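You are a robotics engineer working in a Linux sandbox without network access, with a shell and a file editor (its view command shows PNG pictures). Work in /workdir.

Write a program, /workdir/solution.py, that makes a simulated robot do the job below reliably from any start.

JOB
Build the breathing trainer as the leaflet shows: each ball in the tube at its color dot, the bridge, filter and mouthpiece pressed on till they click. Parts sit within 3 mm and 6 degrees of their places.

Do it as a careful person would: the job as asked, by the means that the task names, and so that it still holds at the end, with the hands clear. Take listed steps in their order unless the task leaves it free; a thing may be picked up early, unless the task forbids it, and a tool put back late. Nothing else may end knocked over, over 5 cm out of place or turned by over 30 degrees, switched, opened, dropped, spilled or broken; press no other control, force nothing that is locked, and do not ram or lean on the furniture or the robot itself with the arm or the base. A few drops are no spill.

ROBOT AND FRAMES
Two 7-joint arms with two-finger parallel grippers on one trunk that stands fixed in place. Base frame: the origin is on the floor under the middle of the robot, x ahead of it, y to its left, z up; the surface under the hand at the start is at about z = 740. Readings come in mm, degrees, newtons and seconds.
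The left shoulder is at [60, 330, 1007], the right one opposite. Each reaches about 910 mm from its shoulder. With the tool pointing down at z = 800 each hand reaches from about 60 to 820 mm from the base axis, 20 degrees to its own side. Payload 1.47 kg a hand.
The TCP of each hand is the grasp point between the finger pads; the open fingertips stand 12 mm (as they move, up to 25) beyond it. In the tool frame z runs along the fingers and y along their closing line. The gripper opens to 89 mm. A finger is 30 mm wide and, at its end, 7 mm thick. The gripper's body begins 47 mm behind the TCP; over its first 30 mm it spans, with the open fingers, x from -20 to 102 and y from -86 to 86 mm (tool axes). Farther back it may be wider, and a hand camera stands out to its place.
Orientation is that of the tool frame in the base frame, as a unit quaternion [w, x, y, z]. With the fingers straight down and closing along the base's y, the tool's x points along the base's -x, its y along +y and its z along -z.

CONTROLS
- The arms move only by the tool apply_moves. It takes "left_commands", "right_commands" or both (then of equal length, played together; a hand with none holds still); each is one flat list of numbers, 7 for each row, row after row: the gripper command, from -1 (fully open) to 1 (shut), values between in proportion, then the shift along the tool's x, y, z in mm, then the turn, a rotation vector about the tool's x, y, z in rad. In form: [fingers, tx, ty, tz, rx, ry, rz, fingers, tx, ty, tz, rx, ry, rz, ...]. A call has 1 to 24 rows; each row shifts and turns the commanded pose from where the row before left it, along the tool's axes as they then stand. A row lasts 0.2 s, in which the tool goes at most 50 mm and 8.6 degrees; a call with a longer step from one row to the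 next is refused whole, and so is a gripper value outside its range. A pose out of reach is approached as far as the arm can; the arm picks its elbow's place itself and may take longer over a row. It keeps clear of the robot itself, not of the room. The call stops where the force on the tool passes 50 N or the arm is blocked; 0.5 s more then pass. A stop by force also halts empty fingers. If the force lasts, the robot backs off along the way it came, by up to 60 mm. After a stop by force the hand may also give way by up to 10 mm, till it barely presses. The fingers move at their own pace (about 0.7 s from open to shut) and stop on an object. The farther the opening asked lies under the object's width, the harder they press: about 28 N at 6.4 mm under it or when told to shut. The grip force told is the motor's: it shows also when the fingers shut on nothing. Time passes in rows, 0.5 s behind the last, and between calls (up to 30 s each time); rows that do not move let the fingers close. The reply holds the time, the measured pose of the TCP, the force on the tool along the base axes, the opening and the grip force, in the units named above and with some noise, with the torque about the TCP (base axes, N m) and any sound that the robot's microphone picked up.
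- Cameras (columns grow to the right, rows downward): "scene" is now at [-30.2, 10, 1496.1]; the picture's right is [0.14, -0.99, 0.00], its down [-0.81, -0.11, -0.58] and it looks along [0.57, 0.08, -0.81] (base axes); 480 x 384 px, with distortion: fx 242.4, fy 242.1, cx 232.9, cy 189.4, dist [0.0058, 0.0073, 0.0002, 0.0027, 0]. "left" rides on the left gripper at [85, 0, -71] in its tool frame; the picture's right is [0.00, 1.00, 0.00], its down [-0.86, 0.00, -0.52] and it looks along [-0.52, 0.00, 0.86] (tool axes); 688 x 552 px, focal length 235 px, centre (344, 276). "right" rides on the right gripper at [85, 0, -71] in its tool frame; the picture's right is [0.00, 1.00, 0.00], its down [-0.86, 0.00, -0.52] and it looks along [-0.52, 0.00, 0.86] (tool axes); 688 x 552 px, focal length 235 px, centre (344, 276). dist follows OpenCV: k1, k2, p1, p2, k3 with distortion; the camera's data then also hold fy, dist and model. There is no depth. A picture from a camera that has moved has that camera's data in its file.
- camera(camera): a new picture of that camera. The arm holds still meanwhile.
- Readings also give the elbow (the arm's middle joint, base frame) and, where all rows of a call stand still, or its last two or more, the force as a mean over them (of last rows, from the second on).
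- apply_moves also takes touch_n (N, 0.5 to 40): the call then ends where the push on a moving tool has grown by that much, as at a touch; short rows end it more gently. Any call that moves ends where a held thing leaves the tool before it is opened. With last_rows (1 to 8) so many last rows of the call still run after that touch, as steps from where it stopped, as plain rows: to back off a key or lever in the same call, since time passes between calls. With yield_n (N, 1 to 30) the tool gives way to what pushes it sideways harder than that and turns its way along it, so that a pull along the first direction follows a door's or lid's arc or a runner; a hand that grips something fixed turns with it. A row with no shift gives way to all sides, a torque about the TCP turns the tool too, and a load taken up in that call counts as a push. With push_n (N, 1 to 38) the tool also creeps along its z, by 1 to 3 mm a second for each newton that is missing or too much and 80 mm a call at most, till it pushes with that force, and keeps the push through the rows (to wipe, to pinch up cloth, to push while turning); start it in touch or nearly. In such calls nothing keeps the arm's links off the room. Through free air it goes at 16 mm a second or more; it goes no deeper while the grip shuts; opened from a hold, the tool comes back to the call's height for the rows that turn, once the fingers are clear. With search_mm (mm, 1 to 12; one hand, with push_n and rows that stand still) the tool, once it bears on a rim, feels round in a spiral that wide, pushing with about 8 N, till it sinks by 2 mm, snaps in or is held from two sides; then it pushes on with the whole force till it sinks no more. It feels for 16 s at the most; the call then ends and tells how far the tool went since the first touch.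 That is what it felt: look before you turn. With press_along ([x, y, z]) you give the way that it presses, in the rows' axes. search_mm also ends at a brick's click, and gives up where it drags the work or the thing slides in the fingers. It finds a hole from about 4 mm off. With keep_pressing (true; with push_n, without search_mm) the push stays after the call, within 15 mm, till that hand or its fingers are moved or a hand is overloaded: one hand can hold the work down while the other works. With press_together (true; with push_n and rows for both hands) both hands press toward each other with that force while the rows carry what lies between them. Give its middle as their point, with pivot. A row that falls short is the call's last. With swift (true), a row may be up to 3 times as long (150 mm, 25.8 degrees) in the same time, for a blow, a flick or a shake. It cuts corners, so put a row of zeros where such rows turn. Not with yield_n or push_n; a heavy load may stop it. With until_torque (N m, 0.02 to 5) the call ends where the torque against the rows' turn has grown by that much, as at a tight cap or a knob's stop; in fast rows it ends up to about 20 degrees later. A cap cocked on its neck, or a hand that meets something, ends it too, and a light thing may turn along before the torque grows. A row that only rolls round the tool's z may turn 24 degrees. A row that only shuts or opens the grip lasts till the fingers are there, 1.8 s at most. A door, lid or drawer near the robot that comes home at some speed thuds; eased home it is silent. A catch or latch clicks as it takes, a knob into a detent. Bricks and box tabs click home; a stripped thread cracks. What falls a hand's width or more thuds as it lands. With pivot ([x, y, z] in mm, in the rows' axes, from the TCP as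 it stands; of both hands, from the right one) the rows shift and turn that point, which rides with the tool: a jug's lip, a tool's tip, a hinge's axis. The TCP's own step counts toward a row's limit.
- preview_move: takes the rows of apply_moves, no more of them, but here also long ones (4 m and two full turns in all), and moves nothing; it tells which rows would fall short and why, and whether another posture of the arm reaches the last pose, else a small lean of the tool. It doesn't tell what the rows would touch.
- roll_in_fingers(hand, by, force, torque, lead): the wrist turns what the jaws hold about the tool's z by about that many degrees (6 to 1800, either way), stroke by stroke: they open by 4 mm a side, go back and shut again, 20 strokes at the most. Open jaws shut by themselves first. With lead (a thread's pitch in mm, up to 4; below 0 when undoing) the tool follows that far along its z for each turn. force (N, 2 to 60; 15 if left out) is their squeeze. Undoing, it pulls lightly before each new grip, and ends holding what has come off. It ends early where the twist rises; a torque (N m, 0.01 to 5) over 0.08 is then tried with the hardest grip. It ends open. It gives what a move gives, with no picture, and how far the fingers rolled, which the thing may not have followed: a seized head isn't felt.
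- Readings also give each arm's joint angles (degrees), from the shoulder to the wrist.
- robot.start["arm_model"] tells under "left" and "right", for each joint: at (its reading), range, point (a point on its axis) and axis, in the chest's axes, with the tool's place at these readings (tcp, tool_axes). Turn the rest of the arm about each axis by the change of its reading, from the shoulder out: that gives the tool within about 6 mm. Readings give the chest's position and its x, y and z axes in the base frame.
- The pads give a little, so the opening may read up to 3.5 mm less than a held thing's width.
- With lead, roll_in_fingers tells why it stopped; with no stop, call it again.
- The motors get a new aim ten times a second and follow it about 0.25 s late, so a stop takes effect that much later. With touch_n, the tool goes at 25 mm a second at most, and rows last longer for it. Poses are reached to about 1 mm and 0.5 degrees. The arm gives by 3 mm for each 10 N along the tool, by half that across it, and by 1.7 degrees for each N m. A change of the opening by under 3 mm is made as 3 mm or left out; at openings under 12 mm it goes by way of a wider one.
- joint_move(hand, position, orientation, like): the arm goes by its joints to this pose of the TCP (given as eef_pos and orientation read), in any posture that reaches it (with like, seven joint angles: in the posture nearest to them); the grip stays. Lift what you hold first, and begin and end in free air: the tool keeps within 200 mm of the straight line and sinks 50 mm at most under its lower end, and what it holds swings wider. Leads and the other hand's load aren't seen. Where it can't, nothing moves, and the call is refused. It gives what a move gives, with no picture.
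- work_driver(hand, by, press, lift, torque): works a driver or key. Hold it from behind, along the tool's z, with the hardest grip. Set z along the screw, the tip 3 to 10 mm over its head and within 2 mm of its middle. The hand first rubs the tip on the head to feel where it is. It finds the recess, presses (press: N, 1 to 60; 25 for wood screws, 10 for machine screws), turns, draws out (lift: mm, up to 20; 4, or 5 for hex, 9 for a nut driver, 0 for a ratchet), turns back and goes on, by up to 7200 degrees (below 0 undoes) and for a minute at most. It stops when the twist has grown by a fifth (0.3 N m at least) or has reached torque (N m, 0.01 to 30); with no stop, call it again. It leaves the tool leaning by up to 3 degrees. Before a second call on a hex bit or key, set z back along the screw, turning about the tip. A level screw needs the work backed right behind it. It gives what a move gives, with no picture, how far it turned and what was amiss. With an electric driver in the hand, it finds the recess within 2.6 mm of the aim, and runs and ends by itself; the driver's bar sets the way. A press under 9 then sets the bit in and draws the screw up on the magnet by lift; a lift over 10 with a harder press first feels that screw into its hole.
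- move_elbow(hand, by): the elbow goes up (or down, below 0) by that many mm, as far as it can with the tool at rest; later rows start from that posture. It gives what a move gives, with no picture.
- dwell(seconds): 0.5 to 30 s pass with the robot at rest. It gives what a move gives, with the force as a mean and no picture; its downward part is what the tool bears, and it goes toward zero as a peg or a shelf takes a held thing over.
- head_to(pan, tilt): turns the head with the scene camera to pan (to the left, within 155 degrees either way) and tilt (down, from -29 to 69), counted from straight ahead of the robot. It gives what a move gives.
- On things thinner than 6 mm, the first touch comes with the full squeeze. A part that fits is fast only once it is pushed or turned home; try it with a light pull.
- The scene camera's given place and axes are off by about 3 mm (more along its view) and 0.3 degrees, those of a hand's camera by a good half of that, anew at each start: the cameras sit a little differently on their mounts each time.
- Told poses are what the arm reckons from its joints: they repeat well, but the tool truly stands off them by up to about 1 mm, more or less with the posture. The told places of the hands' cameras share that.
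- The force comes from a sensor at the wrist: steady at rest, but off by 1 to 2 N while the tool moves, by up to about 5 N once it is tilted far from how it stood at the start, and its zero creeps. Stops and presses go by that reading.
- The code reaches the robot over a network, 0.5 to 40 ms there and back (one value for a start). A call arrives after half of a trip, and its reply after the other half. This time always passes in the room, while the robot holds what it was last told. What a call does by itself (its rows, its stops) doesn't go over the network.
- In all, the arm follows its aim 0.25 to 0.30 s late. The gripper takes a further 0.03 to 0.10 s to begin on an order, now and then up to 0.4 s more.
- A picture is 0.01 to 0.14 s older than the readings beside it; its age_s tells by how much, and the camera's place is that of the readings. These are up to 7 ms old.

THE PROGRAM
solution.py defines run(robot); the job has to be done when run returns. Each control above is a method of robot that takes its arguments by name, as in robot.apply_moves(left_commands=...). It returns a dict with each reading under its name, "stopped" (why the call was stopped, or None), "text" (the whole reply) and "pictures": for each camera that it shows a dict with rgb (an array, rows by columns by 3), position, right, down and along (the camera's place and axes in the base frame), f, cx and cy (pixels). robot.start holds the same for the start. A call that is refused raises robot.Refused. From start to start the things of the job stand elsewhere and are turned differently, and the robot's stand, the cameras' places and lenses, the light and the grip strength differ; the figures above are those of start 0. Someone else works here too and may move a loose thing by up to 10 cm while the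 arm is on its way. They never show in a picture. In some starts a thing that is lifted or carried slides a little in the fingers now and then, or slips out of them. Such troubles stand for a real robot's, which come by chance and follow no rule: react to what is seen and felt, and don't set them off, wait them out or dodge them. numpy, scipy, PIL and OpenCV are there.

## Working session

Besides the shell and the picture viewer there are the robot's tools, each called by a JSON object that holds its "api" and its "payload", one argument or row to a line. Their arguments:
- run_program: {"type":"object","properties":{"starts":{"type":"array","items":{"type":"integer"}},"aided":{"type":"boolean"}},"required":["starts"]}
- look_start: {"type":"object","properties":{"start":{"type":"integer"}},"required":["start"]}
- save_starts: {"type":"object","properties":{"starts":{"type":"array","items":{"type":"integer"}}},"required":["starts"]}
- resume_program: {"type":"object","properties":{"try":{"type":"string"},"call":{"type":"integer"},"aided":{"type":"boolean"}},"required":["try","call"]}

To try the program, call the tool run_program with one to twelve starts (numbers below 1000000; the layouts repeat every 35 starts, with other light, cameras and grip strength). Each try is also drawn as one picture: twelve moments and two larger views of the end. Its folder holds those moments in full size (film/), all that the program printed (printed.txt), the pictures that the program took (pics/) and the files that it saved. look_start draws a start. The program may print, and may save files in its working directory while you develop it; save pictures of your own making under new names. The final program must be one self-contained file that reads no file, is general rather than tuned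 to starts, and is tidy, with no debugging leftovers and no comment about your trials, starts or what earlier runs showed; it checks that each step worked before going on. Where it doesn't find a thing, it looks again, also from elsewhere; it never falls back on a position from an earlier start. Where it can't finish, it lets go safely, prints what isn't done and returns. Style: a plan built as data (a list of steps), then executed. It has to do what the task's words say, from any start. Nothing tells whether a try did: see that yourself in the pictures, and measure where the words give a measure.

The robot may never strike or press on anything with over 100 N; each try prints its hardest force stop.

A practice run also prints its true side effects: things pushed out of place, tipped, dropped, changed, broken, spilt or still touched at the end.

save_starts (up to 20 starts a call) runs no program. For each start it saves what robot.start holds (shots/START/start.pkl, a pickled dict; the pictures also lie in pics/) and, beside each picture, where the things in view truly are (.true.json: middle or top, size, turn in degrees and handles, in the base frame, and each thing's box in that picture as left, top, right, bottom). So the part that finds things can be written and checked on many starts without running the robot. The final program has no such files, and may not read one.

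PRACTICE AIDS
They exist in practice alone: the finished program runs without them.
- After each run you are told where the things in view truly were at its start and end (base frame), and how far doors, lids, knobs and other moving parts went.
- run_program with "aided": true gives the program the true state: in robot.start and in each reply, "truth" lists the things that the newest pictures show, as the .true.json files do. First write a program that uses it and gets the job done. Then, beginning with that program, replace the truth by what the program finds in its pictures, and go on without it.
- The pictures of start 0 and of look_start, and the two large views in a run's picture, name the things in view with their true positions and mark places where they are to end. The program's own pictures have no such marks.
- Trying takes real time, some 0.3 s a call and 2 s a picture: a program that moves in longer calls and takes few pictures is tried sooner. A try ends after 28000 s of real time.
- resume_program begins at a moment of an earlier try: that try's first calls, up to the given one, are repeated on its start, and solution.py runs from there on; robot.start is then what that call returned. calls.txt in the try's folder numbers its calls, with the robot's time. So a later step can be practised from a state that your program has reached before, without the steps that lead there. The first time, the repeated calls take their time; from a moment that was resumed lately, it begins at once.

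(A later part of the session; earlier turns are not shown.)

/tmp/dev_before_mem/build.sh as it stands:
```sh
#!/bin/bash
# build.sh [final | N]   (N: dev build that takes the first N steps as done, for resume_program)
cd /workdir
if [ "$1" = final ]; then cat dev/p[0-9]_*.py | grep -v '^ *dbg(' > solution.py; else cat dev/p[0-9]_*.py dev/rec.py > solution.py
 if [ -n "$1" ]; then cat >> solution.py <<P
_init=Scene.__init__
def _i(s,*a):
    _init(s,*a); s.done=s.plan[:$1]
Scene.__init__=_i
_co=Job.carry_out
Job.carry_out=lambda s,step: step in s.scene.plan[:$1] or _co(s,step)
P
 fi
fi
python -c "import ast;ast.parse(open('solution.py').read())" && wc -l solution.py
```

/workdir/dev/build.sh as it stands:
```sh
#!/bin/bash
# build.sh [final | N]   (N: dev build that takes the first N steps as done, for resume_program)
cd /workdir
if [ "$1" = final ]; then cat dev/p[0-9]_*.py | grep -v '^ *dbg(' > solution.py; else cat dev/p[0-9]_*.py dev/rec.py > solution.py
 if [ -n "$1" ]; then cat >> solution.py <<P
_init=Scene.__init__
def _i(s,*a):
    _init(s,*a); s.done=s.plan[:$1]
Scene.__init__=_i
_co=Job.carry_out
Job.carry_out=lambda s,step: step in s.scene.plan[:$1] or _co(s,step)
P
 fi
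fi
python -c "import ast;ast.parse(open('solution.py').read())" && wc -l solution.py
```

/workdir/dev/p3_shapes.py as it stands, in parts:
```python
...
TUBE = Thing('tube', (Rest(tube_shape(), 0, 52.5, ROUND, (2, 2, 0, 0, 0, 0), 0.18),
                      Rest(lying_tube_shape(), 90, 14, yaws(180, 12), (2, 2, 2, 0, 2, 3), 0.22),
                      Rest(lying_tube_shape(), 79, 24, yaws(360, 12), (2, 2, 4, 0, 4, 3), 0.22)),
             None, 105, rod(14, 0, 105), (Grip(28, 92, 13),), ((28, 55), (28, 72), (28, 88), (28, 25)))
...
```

```bash
cd /workdir && sed -i 's/(2, 2, 2, 0, 2, 3), 0.22)/(2, 2, 2, 0, 2, 3), 0.265)/; s/(2, 2, 4, 0, 4, 3), 0.22)/(2, 2, 4, 0, 4, 3), 0.265)/' dev/p3_shapes.py && grep -n "0.265" dev/p3_shapes.py && cat dev/p1_head.py dev/p4_ground.py dev/p5_arm.py dev/p6_plan.py
```

```text
217:                      Rest(lying_tube_shape(), 90, 14, yaws(180, 12), (2, 2, 2, 0, 2, 3), 0.265),
218:                      Rest(lying_tube_shape(), 79, 24, yaws(360, 12), (2, 2, 4, 0, 4, 3), 0.265)),
"""Build the breathing trainer: tubes, balls, bridge, filter, mouthpiece.

make_plan lists the leaflet's steps and Job carries them out. Things are found by matching
their shapes to the cameras' pictures. Each part is measured again in the fingers, in the
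same picture as its seat, is threaded in by touch, and is checked by ear and eye. After a
setback the hand is emptied, the table is looked over anew and the step is tried again.

Lengths are in mm, angles in degrees, forces in newtons, places in the base frame.
"""
import math
from collections import Counter, namedtuple
from contextlib import suppress
from dataclasses import dataclass
from functools import lru_cache, partial
from itertools import permutations, product

import cv2
import numpy as np
from scipy.spatial import cKDTree
from scipy.spatial.transform import Rotation

UP = np.array([0.0, 0.0, 1.0])


class Setback(Exception):
    """A step went wrong in a way that a fresh look and another try may mend."""


# ------------------------------------------------------------------ geometry

def vec(*values):
    return np.array(values, float)


def unit(v):
    return v / np.linalg.norm(v, axis=-1, keepdims=True)


def wrap(angle, period=360.0):
    return (angle + period / 2) % period - period / 2


def bearing(v):
    return math.degrees(math.atan2(v[1], v[0]))


def turn(yaw, pitch=0.0):
    """The rotation that pitches about y and then yaws about z."""
    return Rotation.from_euler('yz', [pitch, yaw], degrees=True).as_matrix()


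def upper_hull(xs, ys):
    """The indices of the points on which a string drawn over them all would rest."""
    kept = []
    for i, (x, y) in enumerate(zip(xs, ys)):
        while len(kept) > 1 and ys[kept[-1]] < np.interp(xs[kept[-1]], (xs[kept[-2]], x), (ys[kept[-2]], y)) + 0.1:
            kept.pop()
        kept.append(i)
    return kept


class Frame(namedtuple('Frame', 'origin axes')):
    """Where a thing is. A part's origin is the middle of its foot, its z leads to its top."""

    def to_world(self, points):
        return np.asarray(points, float) @ self.axes.T + self.origin

    def to_local(self, points):
        return (np.asarray(points, float) - self.origin) @ self.axes

    def times(self, other):
        return Frame(self.to_world(other.origin), self.axes @ other.axes)

    def inverse(self):
        return Frame(-self.origin @ self.axes, self.axes.T)

    @property
    def yaw(self):
        return bearing(self.axes[:, 1]) - 90

    @property
    def lean(self):
        return math.degrees(math.acos(np.clip(self.axes[2, 2], -1, 1)))


class Pose(namedtuple('Pose', 'point yaw tilt')):
    """A tool pose with a level closing line. The camera looks toward yaw, and a
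    positive tilt swings the fingers that way, too, which lowers the camera."""

    @property
    def frame(self):
        return Frame(self.point, turn(self.yaw, 180 - self.tilt))

    def shifted(self, by):
        return self._replace(point=self.point + by)

    def at_height(self, z):
        return self._replace(point=vec(*self.point[:2], z))

    def resembles(self, other):
        return (np.linalg.norm(self.point - other.point) < 12 and abs(wrap(self.yaw - other.yaw, 180)) < 25
                and abs(abs(self.tilt) - abs(other.tilt)) < 8)

    def toward(self, other, share):
        return Pose(*(a + (b - a) * share for a, b in zip(self, other)))


def tilt_for(up):
    """The tool's tilt at which this direction of the tool frame points up."""
    return math.degrees(math.atan2(-up[0], -up[2]))


# ------------------------------------------------------------------ the table

def lattice(centre, half, step, z):
    xs, ys = (np.arange(c - h, c + h, step) for c, h in zip(centre, half))
    return np.stack(np.meshgrid(xs, ys, [z], indexing='ij'), -1)[:, :, 0].astype(float)


class Ground:
    """The table round the board as a grid of cells: its height, and where it was seen bare."""

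    CELL = 2.0
    MIDDLE, HALF = (88, -75, 0), (290, 650)     # of the table's top, from the middle of the board

    def __init__(self, board, leaflet):
        self.floor = lattice(board.origin + self.MIDDLE, self.HALF, self.CELL, TABLE_Z)
        self.on_board = (abs(board.to_local(self.floor)[..., :2]) <= BOARD_HALF).all(-1)
        self.floor[self.on_board, 2] = BOARD_Z
        self.fixed = self.floor[..., 2].astype(np.float32)
        if leaflet:
            depth, across = np.moveaxis(leaflet.to_local(self.floor)[..., :2], -1, 0)
            under = (depth > -2) & (depth < 200) & (abs(across) < LEAFLET_HALF + 4)
            rise = (depth + 5) / math.tan(math.radians(LEAFLET_LEAN))
            self.fixed[under] = TABLE_Z + rise[under].clip(0, LEAFLET_HEIGHT)
        self.bare = np.zeros(self.fixed.shape, bool)

    def cells(self, points):
        index = np.rint((points[..., :2] - self.floor[0, 0, :2]) / self.CELL).astype(int)
        return tuple(np.moveaxis(index.clip(0, np.subtract(self.fixed.shape, 1)), -1, 0))

    def disc(self, radius):
        size = 2 * round(radius / self.CELL) + 1
        return cv2.getStructuringElement(cv2.MORPH_ELLIPSE, (size, size))

    def grown(self, cells, radius):
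        return cv2.dilate(cells.astype(np.uint8), self.disc(radius)) > 0

    def learn(self, view, bodies=()):
        """Note where a view shows bare floor; from close by, the faces of the bodies would pass for it."""
        plain = view.clear * (1 - view.busy())
        for body in bodies:
            cv2.fillConvexPoly(plain, view.hull(body[::7]), 0)
        self.bare |= view.sample(plain, view.project(self.floor + 5 * UP)) > 0.7

    def cover(self, spot):
        self.bare &= np.linalg.norm(self.floor[..., :2] - spot[:2], axis=-1) > 12

    def spots(self, gap):
        """The places on the floor, this far apart, where something may be."""
        taken, step = self.grown(~self.bare, 4) & (self.fixed <= BOARD_Z), round(gap / self.CELL)
        return self.floor[::step, ::step][taken[::step, ::step]]


class Terrain:
    """How high the known things stand on the ground, and how high unknown ones may."""

    PEG_HEIGHT, CUP_HEIGHT = 13, 36

    def __init__(self, ground, bodies, tallest_unseen, spared=None):
        self.ground, self.spreads = ground, {}
        known = ground.fixed.copy()
        for body in bodies:
            np.maximum.at(known, ground.cells(body), body[:, 2])
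        unknown = ~ground.bare
        if spared is not None:
            own = np.zeros_like(unknown)
            own[ground.cells(spared)] = True
            unknown &= ~ground.grown(own, 5)
        unknown = cv2.morphologyEx(unknown.astype(np.uint8), cv2.MORPH_OPEN, ground.disc(4))
        clutter = np.where(ground.on_board, self.PEG_HEIGHT, self.CUP_HEIGHT).clip(tallest_unseen, None)
        guess = ground.floor[..., 2] + unknown * clutter
        self.heights = {True: known, False: np.maximum(known, guess).astype(np.float32)}

    def depths(self, points, margin, known=False):
        """How deep each point is under the top of whatever stands within the margin of it."""
        if (margin, known) not in self.spreads:
            self.spreads[margin, known] = cv2.dilate(self.heights[known], self.ground.disc(margin))
        return self.spreads[margin, known][self.ground.cells(points)] - points[..., 2]

    def risk(self, points):
        """0 for points well clear of everything, over 100 for points in a known thing."""
        near = sum(weight * (self.depths(points, margin, True).max() > -1)
                   for margin, weight in ((0, 100), (2, 12), (4, 6), (8, 3), (14, 1)))
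        return near + sum(weight * math.sqrt((self.depths(points, margin) > -1).sum())
                          for margin, weight in ((0, 1.5), (4, 0.5)))


# ------------------------------------------------------------------ an arm

@lru_cache
def hand_points(opening):
    in_sight, rest = hand_blocks(round(opening))
    return np.vstack(in_sight + rest)


class Arm:
    """Moves one hand through poses, and keeps track of the pose last asked of it."""

    HOME_JOINTS = [-6, -38, 0, 135, 0, 83, -126]
    ROW_SHIFT, ROW_TURN, ROWS = 40, 8, 24
    WRIST_BEHIND, WRIST_ASIDE = 247, 76
    WRIST = block((-200, 40, 100, -60, 60), (-245, 20, 122, -85, 85), 18)

    def __init__(self, robot, name):
        self.robot, self.name, self.reply = robot, name, robot.start
        self.side = 1 if name == 'left' else -1
        self.shoulder = vec(60, 330 * self.side, 1007)
        self.home = Pose(vec(350, 360 * self.side, 1050), 60 * self.side, 0)
        self.aim, self.asked = self.home, self.home.frame
        self.opening = FULL_OPENING
        self.lens = None        # where the camera truly sits on the tool
        self.sounds = ''

    def call(self, control, **arguments):
        self.reply = control(**arguments)
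        self.sounds += ' '.join(line for line in self.reply['text'].splitlines() if line.startswith('heard'))

    def reading(self, name):
        return np.array(self.reply[f'{self.name}_{name}'])

    @property
    def width(self):
        return float(self.reading('width'))

    @property
    def tool(self):
        axes = Rotation.from_quat(self.reading('orientation'), scalar_first=True).as_matrix()
        return Frame(self.reading('eef_pos'), axes)

    def posed(self, point, yaw, tilt=0):
        """A pose with its yaw counted so that the wrist needn't turn through its stop."""
        outward = bearing(point - self.shoulder)
        return Pose(point, outward + self.side * (self.side * (yaw - outward) % 360), tilt)

    def stretch(self, pose):
        """How far from the shoulder the wrist has to be."""
        x, y, z = pose.frame.to_local(self.shoulder)
        return math.hypot(z + self.WRIST_BEHIND, math.hypot(x, y) - self.WRIST_ASIDE)

    def bulk(self, pose, points):
        """Where these points of the tool are in this pose, and the wrist's housing, which juts toward the shoulder."""
        wrist = self.WRIST @ turn(180 + pose.yaw - bearing(self.shoulder - pose.point)).T
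        return pose.frame.to_world(np.vstack([points, wrist]))

    def ceiling(self, pose, wish):
        """The wished height, or the nearest one below it at which this pose is in easy reach."""
        heights = np.arange(wish, pose.point[2], -10)
        return next((z for z in heights if self.stretch(pose.at_height(z)) < 615), pose.point[2])

    def strain(self, pose):
        """A cost for poses near the end of the arm's reach or the wrist's stop, or far from the usual yaw."""
        turned, stretch = self.side * (pose.yaw - bearing(pose.point - self.shoulder)), self.stretch(pose)
        return abs(turned - 90) / 90 + max(0, stretch - 580) / 8 + 100 * (not 22 < turned < 335 or stretch > 640)

    def rows(self, path, shift, swing):
        rows, pose, frame = [], self.aim, self.asked
        for goal in path:
            count = max(1, math.ceil(np.linalg.norm(goal.point - pose.point) / shift),
                        math.ceil(math.hypot(goal.yaw - pose.yaw, goal.tilt - pose.tilt) / swing))
            for i in range(1, count + 1):
                waypoint = pose.toward(goal, i / count)
                step, frame = frame.inverse().times(waypoint.frame), waypoint.frame
                rows.append((waypoint, [1 - 2 * self.opening / FULL_OPENING, *step.origin,
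                                        *Rotation.from_matrix(step.axes).as_rotvec()]))
            pose = goal
        return rows

    def commands(self, rows):
        return {self.name + '_commands': [float(value) for _, row in rows for value in row]}

    def reaches(self, *path):
        rows = self.rows(path, 1000, 50)
        if len(rows) > self.ROWS:
            return False
        try:
            return 'every row is in reach' in self.robot.preview_move(**self.commands(rows))['text']
        except self.robot.Refused:
            return False

    def take_as_asked(self, tool):
        """Count the moves to come from where the tool truly is."""
        yaw = self.aim.yaw + wrap(tool.yaw - self.aim.yaw)
        self.aim, self.asked = Pose(tool.origin, yaw, tilt_for(tool.axes[2])), tool

    def play(self, path, shift, **options):
        """Go through the poses; tell why the arm stopped, if it did."""
        rows = self.rows(path, shift, self.ROW_TURN)
        for i in range(0, len(rows), self.ROWS):
            part = rows[i:i + self.ROWS]
            self.call(self.robot.apply_moves, **self.commands(part), **options)
            self.aim, self.asked = part[-1][0], part[-1][0].frame
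            if self.reply['stopped']:
                self.aim = min((pose for pose, _ in part), key=lambda pose: (
                    np.linalg.norm(pose.point - self.tool.origin) + abs(wrap(pose.yaw - self.tool.yaw))))
                self.take_as_asked(self.tool)
                return self.reply['stopped']
        return None

    def move(self, *path, shift=ROW_SHIFT):
        stopped = self.play(path, shift)
        if stopped:
            raise Setback(f'the {self.name} arm {stopped}')
        if np.linalg.norm(self.tool.origin - self.aim.point) > 6:
            self.take_as_asked(self.tool)
            raise Setback(f'the {self.name} arm fell short')

    def feel(self, goal, force, shift=5):
        """Move until the tool touches something; tell whether it did."""
        stopped = self.play([goal], shift, touch_n=force) or ''
        if 'blocked' in stopped:
            raise Setback(f'the {self.name} arm {stopped}')
        return bool(stopped)

    def set_fingers(self, opening):
        self.opening = opening
        self.play([self.aim], self.ROW_SHIFT)

    def rest(self):
        """Stand still; give the force on the tool."""
        self.call(self.robot.dwell, seconds=0.5)
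        return self.reading('force')

    def go_home(self):
        frame = self.home.frame
        self.call(self.robot.joint_move, hand=self.name, position=frame.origin.tolist(), like=self.HOME_JOINTS,
                  orientation=Rotation.from_matrix(frame.axes).as_quat(scalar_first=True).tolist())
        self.aim, self.asked = self.home, frame

    def snapshot(self):
        """A picture taken at rest, and the tool's frame in it."""
        self.rest()
        picture = self.robot.camera(camera=self.name)['pictures'][self.name]
        axes = np.array([picture['right'], picture['down'], picture['along']]).T @ CAMERA_MOUNT.axes.T
        self.take_as_asked(Frame(self.reading('eef_pos'), Rotation.from_matrix(axes).as_matrix()))
        return picture, self.asked

    def gauge_camera(self, snapshots):
        """Find where the camera sits from where the open fingers show in its pictures."""
        axes = dict(zip(('right', 'down', 'along'), CAMERA_MOUNT.axes.T))
        views = [View({**picture, **axes}, CAMERA_MOUNT.origin) for picture, _ in snapshots]
        match = fit(FINGERS, views, Frame(np.zeros(3), np.eye(3)), (2, 2, 2, 0, 0, 0))
        self.lens = CAMERA_MOUNT.origin - match.frame.origin

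    def view(self, snapshot):
        picture, tool = snapshot
        view = View(picture, tool.to_world(self.lens))
        for part in hand_blocks(round(self.width))[0]:
            view.hide(tool.to_world(part))
        return view

    def look(self):
        return self.view(self.snapshot())


# ------------------------------------------------------------------ grasps

HOVER = 45      # how far over its grasp the hand looks at a part

# A hold names a place on a thing, the tool's yaw and tilt, and the place's spot on the pads.
Hold = namedtuple('Hold', 'cost frame width height yaw tilt shift bite')
# held: the thing's frame in the tool's; contact: where the pads touch it, in the tool's frame.
Grasp = namedtuple('Grasp', 'cost pose opening width held contact')


def upright_holds(thing, frame):
    headings = (frame.yaw + 90, frame.yaw - 90) if thing.square else range(0, 360, 15)
    for (rank, grip), yaw in product(enumerate(thing.grips), headings):
        for shift in grip.shifts:
            yield Hold(14 * rank + 0.7 * abs(shift), frame, grip.width, grip.height, yaw, grip.tilt, shift, grip.bite)


def lying_holds(thing, frame):
    """The hand slants toward one end, so that a quarter turn of it can stand the thing up.
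    depth is how far the fingers' lowest corner reaches under the thing's axis."""
    for toward, (width, along), slant, side, depth in product(
            (1, -1), thing.waists, (55, 45, 35, 25, 17, 9, 0), (1, -1), (11, 8.5, 4)):
        end = frame.times(Frame(thing.length * UP, turn(0, 180))) if thing is TUBE and toward < 0 else frame
        sine, cosine = math.sin(math.radians(slant)), math.cos(math.radians(slant))
        shift = max(0, 15 - depth / (2 * sine)) if slant else 0
        cost, yaw = abs(slant - 38) / 10 + (11 - depth) ** 1.5, bearing(-side * toward * frame.axes[:, 2])
        yield Hold(cost, end, width, along, yaw, side * slant, side * shift, (depth - (15 - shift) * sine) / cosine)


def carrying(held, point, place, yaw, upright=True):
    """The tool pose with this yaw that brings a point of a held thing, upright or level, to a place."""
    axis = held.axes[:, 2]
    pose = Pose(np.zeros(3), yaw, tilt_for(axis if upright else np.cross((0, np.sign(axis[0]), 0), axis)))
    return pose.shifted(place - pose.frame.to_world(held.to_world(point)))


def can_stand(held, width):
    """Whether hand and wrist keep off the floor when they stand the held thing upright."""
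    pose = carrying(held, np.zeros(3), np.zeros(3), 0)
    return abs(pose.tilt) < 62 and pose.frame.to_world(hand_points(width))[:, 2].min() > 12


def grasps(arm, thing, frame, terrain):
    """The grasps that keep the hand off all known things, best first."""
    lying, found = thing.lies(frame), []
    for hold in (lying_holds if lying else upright_holds)(thing, frame):
        contact = vec(hold.shift, 0, fingertip_reach(hold.width) - hold.bite)
        point = hold.frame.to_world(hold.height * UP) - turn(hold.yaw, 180 - hold.tilt) @ contact
        pose = arm.posed(point, hold.yaw, hold.tilt)
        held = pose.frame.inverse().times(hold.frame)
        sight = np.linspace(pose.frame.to_world(CAMERA_MOUNT.origin) + HOVER * UP, frame.to_world(thing.middle), 20)
        cost = (hold.cost + arm.strain(pose) + 6 * (terrain.depths(sight[:-2], 8, True).max() > 0)
                + 30 * (lying and not can_stand(held, hold.width)))
        for gap, toll in ((8, 0), (4, 2.5)):
            points = np.vstack([hand_points(hold.width + 2 * gap), hand_points(hold.width)])
            risk = terrain.risk(arm.bulk(pose, points))
            found.append(Grasp(cost + toll + risk, pose, hold.width + 2 * gap, hold.width, held, contact))
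    return sorted((grasp for grasp in found if grasp.cost < 100), key=lambda grasp: grasp.cost)


# ------------------------------------------------------------------ the plan

# seat: where the part's origin belongs, in the base's frame; entry: its height where it first
# meets what takes it; sinks: how far beyond that a light push takes it if it is lined up;
# stances: tool yaws to choose from, each with the offset from the entry at which the hand's camera
# sees both the part and its seat; action: the method of Job that brings it home; host: the step
# whose part takes it, if the base does not.
Step = namedtuple('Step', 'name thing seat entry sinks stances action host', defaults=(None,))


def make_plan(dot_colours):
    """The leaflet's steps, in its order."""
    slots = list(zip(SLOTS, dot_colours))
    tubes = [Step(f'tube at the {colour} dot', TUBE, (SOCKET_X, y, PLATE_Z), SOCKET_Z, 4.5,
                  [(90, (-70, 0, 14)), (90, (35, 0, 14))], 'set_in') for y, colour in slots]
    balls = [Step(f'{colour} ball in its tube', BALLS[colour], (SOCKET_X, y, PLATE_Z + 11), 132, 0,
                  [(0, (-35, 0, 14))], 'drop_in') for y, colour in slots]
    bridge = Step('bridge on the tubes', BRIDGE, (SOCKET_X, 0, 113.5), COLUMN_Z, 4,
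                  [(90, (-80, 70, 14)), (-90, (-80, -70, 14))], 'press_on')
    air_filter = Step('filter on the port', FILTER, (*PORT, 16), PORT_Z, 8,
                      [(yaw, (-5, 0, 45)) for yaw in (0, 15, -15)], 'press_on')
    mouthpiece = Step('mouthpiece on the filter', MOUTHPIECE, (*PORT, 42.5), 55, 3.75,
                      [(90, (-35, 0, 14)), (-90, (-35, 0, 14))], 'press_on', air_filter)
    return [*tubes, *balls, bridge, air_filter, mouthpiece]
```

```bash
cd /workdir && sed -n 1,340p dev/p7_job.py
```

```text
# ------------------------------------------------------------------ knowing the table

class Scene:
    """What is known of the things on the table."""

    def __init__(self, base, board, leaflet):
        self.base, self.board, self.leaflet = base, board, leaflet
        self.ground = Ground(board, leaflet)
        self.plan, self.done = make_plan(BALL_COLOURS), []
        self.loose, self.views = [], []      # (thing, frame) of the parts about; the views that showed them

    @classmethod
    def glimpse(cls, views):
        """The scene as far as the head's camera makes it out; None if the kit does not show."""
        for base in search(BASE, BASE.rests[0], views, lattice((520, 0), (330, 420), 7, BOARD_Z), 3):
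            board = search(BOARD, BOARD.rests[0], views, lattice(base.frame.origin, (130, 130), 10, TABLE_Z), 1)[0]
            dbg('overview', base.frame.origin, base.score, board.frame.origin, board.score)
            if BOARD.shown_by(board) and base.score > 0.22:
                spots = lattice(board.frame.origin + (250, 0, 0), (170, 300), 12, TABLE_Z)
                leaflet = search(LEAFLET, LEAFLET.rests[0], views, spots, 1)[0]
                dbg('leaflet', leaflet.frame.origin, leaflet.frame.yaw, leaflet.score)
                return cls(base.frame, board.frame, leaflet.frame if LEAFLET.shown_by(leaflet) else None)
        return None

    def study(self, views):
        """Find everything anew in views from above."""
        self.views = views
        self.board = refit(BOARD, views, self.board, 0.4).frame
        self.ground = Ground(self.board, self.leaflet)
        for view in views:
            self.ground.learn(view)
        self.find_base(views)
        self.find_parts()
        dbg('survey', [(t.name, np.round(f.to_world(t.middle)).tolist(), round(f.lean)) for t, f in self.loose])

    def find_base(self, views):
        match = refit(BASE, views, self.base)
        if match.score < 0.55:
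            for other in search(BASE, BASE.rests[0], views, lattice(self.base.origin, (130, 130), 6, BOARD_Z)):
                match = other if other.score > match.score + 0.05 else match
        dbg('base', match.frame.origin, match.frame.yaw, match.score)
        if not BASE.shown_by(match):
            raise Setback('the base is not to be seen')
        self.base = match.frame

    def find_seat(self, step, view):
        """Measure where the step's part has to go."""
        if step.host:
            seat = self.seat(step.host)
            match = refit(step.host.thing, [view], seat)
            dbg('host', match.frame.origin - seat.origin, match.score)
            if not step.host.thing.shown_by(match):
                raise Setback(f'the {step.host.thing.name} is not where it was')
            self.base = Frame(self.base.origin + match.frame.origin - seat.origin, self.base.axes)
            return
        view.hide(self.base.to_world(rod(14, SOCKET_Z, COLUMN_Z, COLUMN)))
        for body in self.fitted_bodies(step for step in self.done if step.thing is BRIDGE):
            view.hide(body)
        self.find_base([view])

    def find_parts(self):
        """The loose parts: where they were before if they still show there, else wherever they do."""
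        before, self.loose = self.loose, []
        for thing, frame in before:
            match = refit(thing, self.views, frame)
            if match.score > 1.25 * thing.rest_at(frame).sure:
                self.accept(thing, match)
        for thing in sorted(self.missing(), key=lambda thing: thing is TUBE):
            self.seek(thing, thing.rests[:2], self.ground.spots)
            self.seek(thing, thing.rests[2:], self.ground.spots)
            self.seek(thing, thing.rests[:2], self.spots_on_plate)

    def spots_on_plate(self, gap):
        return self.base.to_world(lattice((0, 0), PLATE_HALF, gap, PLATE_Z))

    def seek(self, thing, rests, spots):
        """Search these spots for a part, if it is still missing."""
        if self.missing()[thing]:
            matches = [match for rest in rests for match in search(
                thing, rest, self.views, spots(6 if len(rest.yaws) > 4 else 4), 5 if thing is TUBE else 2)]
            for match in sorted(matches, key=lambda match: -match.score / thing.rest_at(match.frame).sure):
                self.accept(thing, match)

    def accept(self, thing, match):
        """Note a part, unless it shows too poorly or another thing takes up its place."""
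        if self.missing()[thing] and thing.shown_by(match):
            others = cKDTree(np.vstack([body[::20] for body in self.bodies()]))
            if (others.query(match.frame.to_world(thing.body[::20]))[0] < 5).mean() < 0.3:
                dbg('  found', thing.name, match.frame.to_world(thing.middle), match.frame.lean, match.score)
                self.loose.append((thing, match.frame))

    def missing(self):
        needed = Counter(step.thing for step in self.plan if step not in self.done)
        return needed - Counter(thing for thing, _ in self.loose)

    def forget(self, frame):
        self.loose = [part for part in self.loose if part[1] is not frame]

    def dot_colours(self):
        dots = self.base.to_world([(DOT_X, y, PLATE_Z) for y in SLOTS])
        fits = {colour: sum(view.read(colour, view.project(dots)) * view.sample(view.clear, view.project(dots))
                            for view in self.views)
                for colour in BALL_COLOURS}
        return max(permutations(BALL_COLOURS), key=lambda order: sum(fits[c][i] for i, c in enumerate(order)))

    def seat(self, step):
        return self.base.times(Frame(vec(*step.seat), np.eye(3)))

    def seated(self, step, view):
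        """The frame of the step's part if the view shows it in its place, else None."""
        thing, seat = step.thing, self.seat(step)
        if step.action == 'drop_in':
            chroma = np.median(view.sample(view.chroma(), view.project(seat.to_world(sphere(5)))), axis=0)
            dbg('seated', step.name, bearing(chroma), np.linalg.norm(chroma))
            shown = abs(wrap(bearing(chroma) - COLOURS[thing.colour].hue)) < 75 and np.linalg.norm(chroma) > 0.15
            return seat if shown else None
        match = fit(thing.shape, [view], seat, (1, 1, 0, 0, 0, 8 * thing.square), pivot=thing.middle)
        dbg('seated', step.name, match.frame.origin - seat.origin, wrap(match.frame.yaw - seat.yaw), match.score)
        if match.score < 0.19 or np.linalg.norm(match.frame.origin - seat.origin) > 6:
            return None
        if thing is MOUTHPIECE:
            match = fit(thing.shape.drawing(), [view], match.frame, (1, 1, 1, 1, 1, 6), pivot=thing.middle, trust=0.001)
            dbg('   edges', match.frame.origin - seat.origin, wrap(match.frame.yaw - seat.yaw), match.score)
        return match.frame

    def fitted_bodies(self, steps):
        return [self.seat(step).to_world(step.thing.body) for step in steps]

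    def bodies(self):
        return [self.base.to_world(BASE.body), *self.fitted_bodies(self.done),
                *(frame.to_world(thing.body) for thing, frame in self.loose)]

    def terrain(self, taken, spared=None):
        """The heights of things, but for the one that is being taken."""
        unseen = self.missing() - Counter([taken])
        return Terrain(self.ground, self.bodies(), max([0] + [thing.length for thing in unseen]), spared)


# ------------------------------------------------------------------ doing it

Load = namedtuple('Load', 'thing held contact width')


class Job:
    # Rounds of places to look from: ahead of the board's middle, out to the hand's side, yaw.
    LOOKOUTS = (((-60, 110, 35), (0, 260, 35)),
                ((110, 120, 50), (90, 330, 70)),
                ((-120, 300, 80), (-110, 40, 30)))
    LOOKOUT_Z = 1000
    STIFFNESS = (6.0, 6.0, 2.0)     # of an arm that points down, in N/mm
    HARDEST_PRESS = 44
    TWISTING_GRIP = Grip(27, 72, 12)    # on the mouthpiece, the long way: the fingers then pass the bridge

    def __init__(self, robot):
        self.robot = robot
        self.arms = [Arm(robot, 'left'), Arm(robot, 'right')]
        self.scene = self.load = None
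        self.tried = []         # the poses of all grasps so far
        self.unsure = False     # whether the table has to be looked over before going on

    # ---- looking

    def overview(self):
        """Get the arms out of the way and find the kit with the head's camera."""
        for arm in self.arms:
            arm.go_home()
        for pan in (None, 0, 25, -25):
            if pan is not None:
                self.robot.head_to(pan=pan, tilt=55)
            picture = self.robot.camera(camera='scene')['pictures']['scene']
            scene = Scene.glimpse([View(picture, picture['position'])])
            if scene:
                return scene
        raise Setback('the kit is not to be seen')

    def look_round(self, lookouts):
        views = []
        for arm in sorted(self.arms, key=lambda arm: arm is not self.arm):
            self.use(arm)
            arm.set_fingers(FULL_OPENING)
            snapshots = []
            for ahead, aside, yaw in lookouts:
                point = vec(*self.scene.board.origin[:2] + (ahead, arm.side * aside), self.LOOKOUT_Z)
                pose = arm.posed(point, arm.side * yaw)
                if arm.reaches(pose):
                    self.travel(pose)
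                    snapshots.append(arm.snapshot())
            if snapshots and arm.lens is None:
                arm.gauge_camera(snapshots)
                dbg('lens', arm.name, arm.lens - CAMERA_MOUNT.origin)
            views += [arm.view(snapshot) for snapshot in snapshots]
        return views

    def survey(self):
        """Look over the table, from more and more places, until all the parts show."""
        views = []
        for lookouts in self.LOOKOUTS:
            views += self.look_round(lookouts)
            self.scene.study(views)
            if not self.scene.missing():
                break
        self.unsure = False

    def look(self):
        view = self.arm.look()
        if not self.load:
            self.scene.ground.learn(view, self.scene.bodies())
        return view

    def views_of_base(self):
        """One view after the other: from just over where the hand is, then from the front."""
        arm, base = self.arm, self.scene.base
        arm.move(self.route(arm, arm.aim, FULL_OPENING)[-1].shifted(15 * UP))
        arm.set_fingers(FULL_OPENING)
        yield self.look()
        for yaw in (0, 40, -40):
            self.travel(arm.posed(base.to_world((-30, 0, 235)), base.yaw + yaw * arm.side))
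            yield self.look()

    # ---- getting about

    def terrain(self):
        return self.scene.terrain(self.load and self.load.thing)

    def moving_points(self, opening):
        """Hand and load in the tool's frame."""
        points = hand_points(opening)
        return np.vstack([points, self.load.held.to_world(self.load.thing.body[::9])]) if self.load else points

    def arch(self, arm, poses, opening):
        """Heights for the poses of a way, such that it arches over the known things.
        A load stays low otherwise; an empty hand also clears any part that may have been moved."""
        points, terrain = self.moving_points(opening), self.terrain()
        level, heights = BOARD_Z + (45 if self.load else 135), []
        for pose in poses:
            placed = arm.bulk(pose.at_height(0), points)
            out = min(np.linalg.norm((pose.point - end.point)[:2]) for end in (poses[0], poses[-1]))
            cruise = min(level - placed[:, 2].min(), pose.point[2] + 3 * out)
            heights.append(max(terrain.depths(placed, 14).max() + 18, pose.point[2], arm.ceiling(pose, cruise)))
        return np.array(heights)

    def route(self, arm, goal, opening):
        """A way to the goal, or to as near above it as is clear all round: straight,
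        or bent toward the shoulder if the arm would have to stretch too far."""
        start, ways = arm.aim, []
        length = np.linalg.norm((goal.point - start.point)[:2])
        inward = unit((arm.shoulder - (start.point + goal.point) / 2) * (1, 1, 0))
        for bend in (0, 60, 120, 180):
            half = 1 + int((length + 2 * bend) / 28 + math.hypot(goal.yaw - start.yaw, goal.tilt - start.tilt) / 14)
            shares = np.linspace(0, 1, 2 * half + 1)
            poses = [start.toward(goal, share).shifted(inward * bend * (1 - abs(2 * share - 1))) for share in shares]
            heights = self.arch(arm, poses, opening)
            corners = upper_hull(shares, heights)
            heights = np.interp(shares, shares[corners], heights[corners])
            poses = [pose.at_height(z) for pose, z in zip(poses, heights)]
            stretches = [arm.stretch(pose) for pose in poses]
            ways.append([poses[i] for i in sorted({*corners, half if bend else 0})])
            if max(stretches) < max(625, stretches[0] + 5, stretches[-1] + 5):
                return ways[-1]
        return ways[0]

    def travel(self, goal):
        self.arm.move(*self.route(self.arm, goal, self.arm.width), shift=20 if self.load else 40)
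        dbg('travel', self.arm.name, self.arm.aim.point, goal.yaw, goal.tilt, self.arm.reading('joint angles'))

    def descend(self, goal, slack=0):
        """Go straight down to the goal, or to just over whatever is met within the slack of it."""
        arm = self.arm
        above = goal.at_height(arm.aim.point[2])
        if np.linalg.norm(above.point - arm.aim.point) + abs(above.yaw - arm.aim.yaw) > 1:
            arm.move(above)
        if arm.feel(goal, 5):
            if arm.tool.origin[2] > goal.point[2] + slack or not slack:
                raise Setback(f'something is in the way of the {arm.name} hand')
            arm.move(arm.aim.shifted(2 * UP))

    def park(self):
        if self.arm.aim is not self.arm.home:
            self.travel(self.arm.home)
            self.arm.go_home()

    def use(self, arm):
        if arm is not self.arm:
            self.park()
            self.arm = arm

    # ---- taking hold and letting go

    def choose_grasp(self, thing, frame, onward, arms):
        """The best grasp that one of these arms can reach, which is then in use; onward: where the part goes next."""
        scene = self.scene
        scene.forget(frame)
        terrain = scene.terrain(thing, frame.to_world(thing.body))
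        scene.loose.append((thing, frame))
        nearest = min(arms, key=lambda arm: arm.side * (scene.base.origin[1] - frame.origin[1]))
        options = [(grasp.cost + 8 * (arm is not nearest) + abs(grasp.pose.yaw - arm.aim.yaw) / 90
                    + 50 * (arm.stretch(Pose(onward, 0, 0)) > 635)
                    + 20 * sum(grasp.pose.resembles(pose) for pose in self.tried), arm, grasp)
                   for arm in arms for grasp in grasps(arm, thing, frame, terrain)]
        refused = set()
        for _, arm, grasp in sorted(options, key=lambda option: option[0]):
            key = arm, round(grasp.pose.yaw), grasp.pose.tilt
            if key not in refused and len(refused) < 24:
                self.use(arm)
                if arm.reaches(*self.route(arm, grasp.pose.shifted(HOVER * UP), grasp.opening), grasp.pose):
                    dbg('grasp', thing.name, arm.name, 'cost', grasp.cost, grasp.pose.point, grasp.pose.yaw, grasp.pose.tilt, grasp.opening, grasp.contact, 'refused', len(refused))
                    return grasp
                refused.add(key)
        raise Setback(f'no way to take the {thing.name}')

    def look_closely(self, grasp, lying):
        """A view from over the grasp; before it one from the side, which tells the height of a lying part."""
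        hover, views = grasp.pose.shifted(HOVER * UP), []
        across = hover.frame.axes[:, 1]
        self.arm.set_fingers(grasp.opening)
        for aside in (45, 0) if lying else (0,):
            self.travel(hover.shifted(across * math.copysign(aside, across @ (self.arm.shoulder - hover.point))))
            views.append(self.look())
        return views

    def shut_on(self, grasp):
        """Shut the fingers, and open them again unless they hold what they should; tell whether they do."""
        self.arm.set_fingers(0)
        dbg('closed', self.arm.width, self.arm.tool.origin - grasp.pose.point, self.arm.reading('force'))
        holds = -3 < self.arm.width - grasp.width < 1.4
        if not holds:
            self.arm.set_fingers(grasp.opening)
        return holds

    def pick(self, thing, frame, onward):
        """Look at a part from close by, then take it."""
        grasp = self.choose_grasp(thing, frame, onward, self.arms)
        arm = self.arm
        for _ in range(3):
            views = self.look_closely(grasp, thing.lies(frame))
            match = locate(thing, views, frame)
            shift = np.linalg.norm(match.frame.to_world(thing.middle) - frame.to_world(thing.middle))
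```

```bash
cd /workdir && sed -n 340,680p dev/p7_job.py
```

```text
            shift = np.linalg.norm(match.frame.to_world(thing.middle) - frame.to_world(thing.middle))
            dbg('hover', thing.name, match.frame.to_world(thing.middle), match.frame.yaw, match.frame.lean, 'shift', shift, 'score', match.score)
            if not thing.shown_by(match):
                raise Setback(f'the {thing.name} is not where it was')
            self.scene.forget(frame)
            frame = match.frame
            grasp = self.choose_grasp(thing, frame, onward, [arm])
            if shift < 8 and abs(grasp.pose.yaw - arm.aim.yaw) < 20:
                break
        arm.set_fingers(grasp.opening)
        self.travel(grasp.pose.at_height(arm.aim.point[2]))
        self.tried.append(grasp.pose)
        self.descend(grasp.pose, slack=3)
        if not self.shut_on(grasp):
            arm.move(arm.aim.shifted(3 * UP))      # the fingertips may have caught the ring that a ball sits in
            if not self.shut_on(grasp):
                raise Setback(f'the fingers missed the {thing.name}')
        self.scene.forget(frame)
        off = grasp.pose.frame.to_local(arm.tool.origin) * (1, 0, 1)
        self.load = Load(thing, Frame(grasp.held.origin - off, grasp.held.axes), grasp.contact, arm.width)
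        arm.move(arm.aim.shifted(18 * UP), shift=9)

    def check_grip(self):
        if self.arm.width < 8:
            raise Setback(f'the {self.load.thing.name} has slipped out')

    def gauge_load(self, view):
        """Measure how the part sits in the fingers now, nearly as before or slid; tell whether it shows."""
        self.check_grip()
        load, tool = self.load, self.arm.asked
        if load.thing.shape.spherical:
            return True
        body = load.held.to_world(load.thing.body)
        view.hide(tool.to_world(body[abs(body[:, 1]) < load.width / 2 - 1]), clear=1)
        near, slid = (fit(load.thing.shape.drawing(), [view], tool.times(load.held),
                          (across, 0.3, down, 0.4, swing, 6 * (load.thing is MOUTHPIECE)),
                          turn(tool.yaw), load.held.to_local(load.contact))
                      for across, down, swing in ((1.5, 0.3, 1.2), (0.6, 5, 3.6)))
        match = slid if slid.score > max(1.15 * near.score + 0.02, 0.25) else near
        dbg('in hand', load.thing.name, 'foot off', (match.frame.origin - tool.times(load.held).origin) @ turn(tool.yaw), 'turn', Rotation.from_matrix(match.frame.axes @ tool.times(load.held).axes.T).as_rotvec(degrees=True) @ turn(tool.yaw), 'score', near.score, slid.score, 'w', self.arm.width, 'SLID' * (match is slid))
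        if match.score < 0.12:
            return False
        self.load = load._replace(held=tool.inverse().times(match.frame))
        view.hide(match.frame.to_world(load.thing.body))
        return True

    def ease(self):
        """Take the load off the tool by asking it to be where it is."""
        self.arm.rest()
        self.arm.play([self.arm.aim._replace(point=self.arm.tool.origin)] * 2, 5)
        dbg('eased', self.arm.reading('force'))

    def let_go(self, gap):
        """Open the fingers a little and rise clear."""
        self.arm.set_fingers(min(self.arm.width + 2 * gap, FULL_OPENING))
        self.load = None
        self.arm.move(self.arm.aim.shifted(30 * UP), shift=10)

    def choose_spot(self, upright):
        """A free spot for the middle of the held part, and the tool's pose there."""
        arm, thing, held, terrain = self.arm, self.load.thing, self.load.held, self.terrain()
        spots = lattice(self.scene.board.origin, np.subtract(BOARD_HALF, 35), 20, BOARD_Z).reshape(-1, 3)
        options = []
        for spot, yaw in product(spots[terrain.depths(spots, 30) < 1], range(0, 360, 30)):
            middle = spot + thing.rests[not upright].height * UP
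            pose = arm.posed(*carrying(held, thing.middle, middle, yaw, upright))
            wrist = np.linalg.norm(pose.frame.to_world((0, 0, -250)) - arm.shoulder)
            cost = arm.strain(pose) + abs(wrist - 430) / 50 + np.linalg.norm(pose.point - arm.aim.point) / 150
            in_the_way = abs(self.scene.base.to_local(spot)[1] - 10) < 130
            crowded = sum(terrain.depths(spot, margin) > 1 for margin in (45, 60, 90))
            options.append((cost + 2 * crowded + 12 * in_the_way, middle, pose))
        points = np.vstack([hand_points(self.load.width + 28), held.to_world(thing.body[::9])])
        options = [(cost + terrain.risk(arm.bulk(pose.shifted(3 * UP), points)), middle, pose)
                   for cost, middle, pose in sorted(options, key=lambda option: option[0])[:400]]
        for cost, middle, pose in sorted(options, key=lambda option: option[0])[:120:3]:
            then = grasps(arm, thing, pose.frame.times(held), terrain)[:1] if not upright else []
            if cost < 100 and (upright or then and then[0].cost < 25 and arm.reaches(then[0].pose)):
                if arm.reaches(*self.route(arm, pose, arm.width), pose):
                    dbg('spot', upright, middle, pose.yaw, pose.tilt, cost)
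                    return middle, pose
        raise Setback(f'no room to put the {thing.name} down')

    def put_down(self):
        """Put the held part on a free spot of the board, upright if the grasp allows; give its frame."""
        arm, thing = self.arm, self.load.thing
        upright = not thing.waists or can_stand(self.load.held, self.load.width)
        middle, pose = self.choose_spot(upright)
        self.travel(pose.shifted(20 * UP))
        if upright and thing.waists and self.gauge_load(self.look()):
            pose = carrying(self.load.held, thing.middle, middle, pose.yaw)
            arm.move(pose.at_height(arm.aim.point[2]))
        self.scene.ground.cover(middle)
        self.descend(pose.shifted(8 * UP))
        arm.feel(pose.shifted(-10 * UP), 3, shift=2)
        dbg('down', arm.tool.origin - pose.point, arm.reading('force'))
        self.check_grip()
        self.ease()
        frame = pose.frame.times(self.load.held)
        frame = Frame(middle - thing.middle, turn(frame.yaw)) if upright else frame
        self.scene.loose.append((thing, frame))
        self.let_go(14)
        return frame

    # ---- bringing a part home

    def placing(self, step, yaw, height):
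        """The tool pose that holds the part over its seat with its origin at this height."""
        base, held = self.scene.base, self.load.held
        foot = base.to_world((*step.seat[:2], height))
        pose = self.arm.posed(*carrying(held, (0, 0, 0), foot, base.yaw + yaw))
        askew = wrap(pose.frame.times(held).yaw - base.yaw, 180) if step.thing.square else 0
        return carrying(held, (0, 0, 0), foot, pose.yaw - askew)

    def choose_stance(self, step):
        terrain, costs = self.terrain(), []
        for yaw, offset in step.stances:
            lookout = self.placing(step, yaw, step.entry).shifted(self.scene.base.axes @ offset)
            points = np.vstack([lookout.frame.to_world(self.moving_points(self.arm.width)),
                                self.placing(step, yaw, step.seat[2]).frame.to_world(hand_points(self.arm.width))])
            costs.append(self.arm.strain(lookout) + 1.5 * len(costs) + terrain.risk(points))
        dbg('stance', costs)
        return step.stances[np.argmin(costs)]

    def line_up(self, step):
        """Carry the part to just over its seat, measuring both on the way; give the tool's yaw."""
        arm, scene = self.arm, self.scene
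        yaw, (*aside, above) = self.choose_stance(step)
        height = max(step.entry + above, COLUMN_Z + 14)
        for _ in range(4):
            before, held = scene.seat(step), self.load.held
            lookout = self.placing(step, yaw, height).shifted(scene.base.axes @ (*aside, 0))
            if np.linalg.norm((lookout.point - arm.aim.point)[:2]) > 8:
                self.travel(lookout)
            self.descend(lookout)
            view = self.look()
            if not self.gauge_load(view):
                raise Setback(f'the {step.thing.name} does not show in the fingers')
            scene.find_seat(step, view)
            if max(np.linalg.norm(scene.seat(step).origin - before.origin),
                   np.linalg.norm(self.load.held.origin - held.origin)) < 7:
                if height == step.entry + above:
                    arm.move(self.placing(step, yaw, height), shift=12)
                    return yaw
                height = step.entry + above
        raise Setback('things keep shifting')

    def push(self, zero, lowest, most):
        """Push down harder and harder, giving way sideways, till something clicks,
        the TCP is that low or the force that high."""
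        arm = self.arm
        force = arm.reading('force') - zero
        while 'snap' not in arm.sounds and force[2] < most and arm.tool.origin[2] > lowest:
            goal = arm.aim.shifted(vec(*(force / self.STIFFNESS)[:2], -1.5 if force[2] > most - 10 else -2.5))
            if arm.play([goal] * 3, 5):
                break
            force = arm.reading('force') - zero
            dbg('push', arm.tool.origin[2] - lowest, force, arm.sounds)

    def thread(self, step, yaw, force):
        """Lower the part past the rim of what takes it, feeling round the aim if need be.
        Give the tool's pose with the part seated, and the force's reading in free air."""
        arm = self.arm
        over, seated = (self.placing(step, yaw, height) for height in (step.entry + 3, step.seat[2]))
        inside = seated.point[2] + step.entry - step.seat[2] - step.sinks
        self.descend(over)
        zero, arm.sounds = arm.rest(), ''
        nudges = [vec(0, 0, 0)] + [turn(angle) @ (radius, 0, 0) for radius, count in ((1.5, 6), (3, 8))
                                   for angle in np.arange(count) * 360 / count + yaw]
        for nudge in nudges:
            if nudge.any():
                arm.play([arm.aim.at_height(over.point[2]), over.shifted(nudge)], 5)
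            arm.feel(seated.shifted(nudge - 3 * UP), 3.5, shift=2)
            dbg('thread', nudge, 'short', arm.tool.origin[2] - seated.point[2], 'off', (arm.tool.origin - seated.point)[:2], 'F', arm.reading('force') - zero, arm.sounds)
            self.push(zero, inside, force)
            self.check_grip()
            if arm.tool.origin[2] <= inside:
                return seated, zero
            if arm.tool.origin[2] > over.point[2] - 0.5:      # higher than the rim: it has tipped in the fingers
                break
        raise Setback(f'the {step.thing.name} does not go in')

    def set_in(self, step, yaw):
        self.thread(step, yaw, 4)
        self.ease()
        self.let_go(6)

    def drop_in(self, step, yaw):
        self.descend(self.placing(step, yaw, step.entry))
        self.arm.rest()
        self.check_grip()
        self.let_go(5)

    def press_on(self, step, yaw):
        """Press the part on while holding it; if it slides in the fingers, with their tips."""
        arm = self.arm
        seated, zero = self.thread(step, yaw, 9)
        self.push(zero, seated.point[2] - 5, self.HARDEST_PRESS)
        self.ease()
        top = arm.tool.times(self.load.held).to_world(step.thing.length * UP)
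        self.let_go(3.5 if step.thing is MOUTHPIECE else 5)
        if 'snap' not in arm.sounds:
            top[2] = self.scene.seat(step).origin[2] + step.thing.length
            touch = seated._replace(point=top - seated.frame.axes @ (0, 0, fingertip_reach(0)))
            arm.move(arm.aim.at_height(max(arm.aim.point[2], touch.point[2] + 20)))
            arm.set_fingers(0)
            self.descend(touch.shifted(14 * UP))
            zero = arm.rest()
            arm.feel(touch.shifted(-4 * UP), 4, shift=2)
            self.push(zero, touch.point[2] - 5, self.HARDEST_PRESS)
            self.ease()
            arm.move(arm.aim.shifted(30 * UP), shift=10)
        if 'snap' not in arm.sounds:
            raise Setback(f'the {step.thing.name} did not click')

    def confirm(self, step):
        """See that the part sits where it belongs; give its frame."""
        for view in self.views_of_base():
            frame = self.scene.seated(step, view)
            if frame:
                return frame
        self.scene.done.remove(step)
        raise Setback(f'the {step.thing.name} is not in its place')

    def straighten(self, frame, askew):
        """Take hold of the seated mouthpiece where it stands askew, and twist it into line with the base."""
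        arm, grip = self.arm, self.TWISTING_GRIP
        point = frame.to_world((grip.height + fingertip_reach(grip.width) - grip.bite) * UP)
        pose = arm.posed(point, self.scene.base.yaw + askew)
        arm.set_fingers(grip.width + 14)
        self.travel(pose.shifted(HOVER * UP))
        self.descend(pose)
        arm.set_fingers(0)
        dbg('twist', arm.width, arm.reading('force'), arm.reading('moment'))
        arm.move(pose._replace(yaw=pose.yaw - askew))
        dbg('twisted', arm.width, arm.reading('force'), arm.reading('moment'), arm.tool.yaw - pose.yaw)
        self.ease()
        self.let_go(6)

    def stand_up(self, thing, frame):
        """Get a part upright, by way of a better place if need be; give its frame."""
        for _ in range(3):
            if thing.lies(frame):
                self.pick(thing, frame, self.scene.board.origin)
                frame = self.put_down()
                self.park()     # this also undoes a flip of the wrist
        if thing.lies(frame):
            raise Setback(f'the {thing.name} will not stand')
        return frame

    def steady_parts(self):
        """Stand up what lies on its side, before it rolls away."""
        for thing, frame in list(self.scene.loose):
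            self.stand_up(thing, frame)

    def bring_home(self, step):
        """Fetch the step's part and put it in place. One that is nowhere about may have
        fallen into its place, which will do unless it has to click."""
        thing, scene = step.thing, self.scene
        parts = [frame for other, frame in scene.loose if other is thing]
        if parts:
            frame = min(parts, key=lambda frame: 5 * frame.lean + np.linalg.norm(frame.origin - scene.base.origin))
            self.pick(thing, self.stand_up(thing, frame), scene.base.to_world((*step.seat[:2], 150)))
            getattr(self, step.action)(step, self.line_up(step))
        elif step.action == 'press_on':
            raise Setback(f'the {thing.name} is not to be seen')
        scene.done.append(step)

    def carry_out(self, step):
        if step not in self.scene.done:
            self.bring_home(step)
        for _ in range(3):
            frame = self.confirm(step)
            askew = wrap(frame.yaw - self.scene.base.yaw, 180)
            if step.thing is not MOUTHPIECE or abs(askew) < 3.5:
                return
            self.straighten(frame, askew)
        raise Setback(f'the {step.thing.name} stays askew')

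    # ---- going through the plan

    def recover(self):
        """Get the hand empty and clear after a setback."""
        arm = self.arm
        if not self.load and not arm.opening:
            arm.set_fingers(arm.width + 10)
        arm.play([arm.aim.shifted(25 * UP)], 10)
        for _ in range(2):
            if self.load and arm.width < 8:
                self.load = None
            if self.load:
                with suppress(Setback):
                    self.put_down()
        if self.load:
            arm.feel(arm.aim.at_height(TABLE_Z), 4)
            self.let_go(8)

    def persist(self, name, action, tries=6):
        """Try something, looking over the table anew after each setback; tell whether it worked."""
        for _ in range(tries):
            try:
                if self.unsure and self.scene:
                    self.survey()
                action()
                return True
            except (Setback, self.robot.Refused) as setback:
                print(f'{name}: {setback}')
                dbg('SETBACK', setback)
                self.unsure = True
            with suppress(Setback, self.robot.Refused):
                self.recover()
        return False

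    def prepare(self):
        self.scene = None
        self.scene = self.overview()
        self.survey()
        self.scene.plan = make_plan(self.scene.dot_colours())

    def run(self):
        if not self.persist('finding the kit', self.prepare):
            print('not done: all of it')
            return
        self.persist('standing parts up', self.steady_parts, 3)
        steps = list(self.scene.plan)
        while steps and self.persist(steps[0].name, partial(self.carry_out, steps[0])):
            del steps[0]
        with suppress(Setback, self.robot.Refused):
            self.park()
        for step in steps:
            print('not done:', step.name)


def run(robot):
    Job(robot).run()
```

```bash
cd /workdir && dev/build.sh && cat dev/sum.sh
```

```text
1748 solution.py
#!/bin/bash
# sum.sh RUN : short summary of each start's dbg
for d in /workdir/runs/$1*; do echo "== $(basename $d)"; grep -E "SETBACK|Traceback|Error|wall|snap$" $d/dbg.txt | cut -c1-150; echo "threads: $(grep -c thread $d/dbg.txt) surveys: $(grep -c '] survey' $d/dbg.txt)"; done
```

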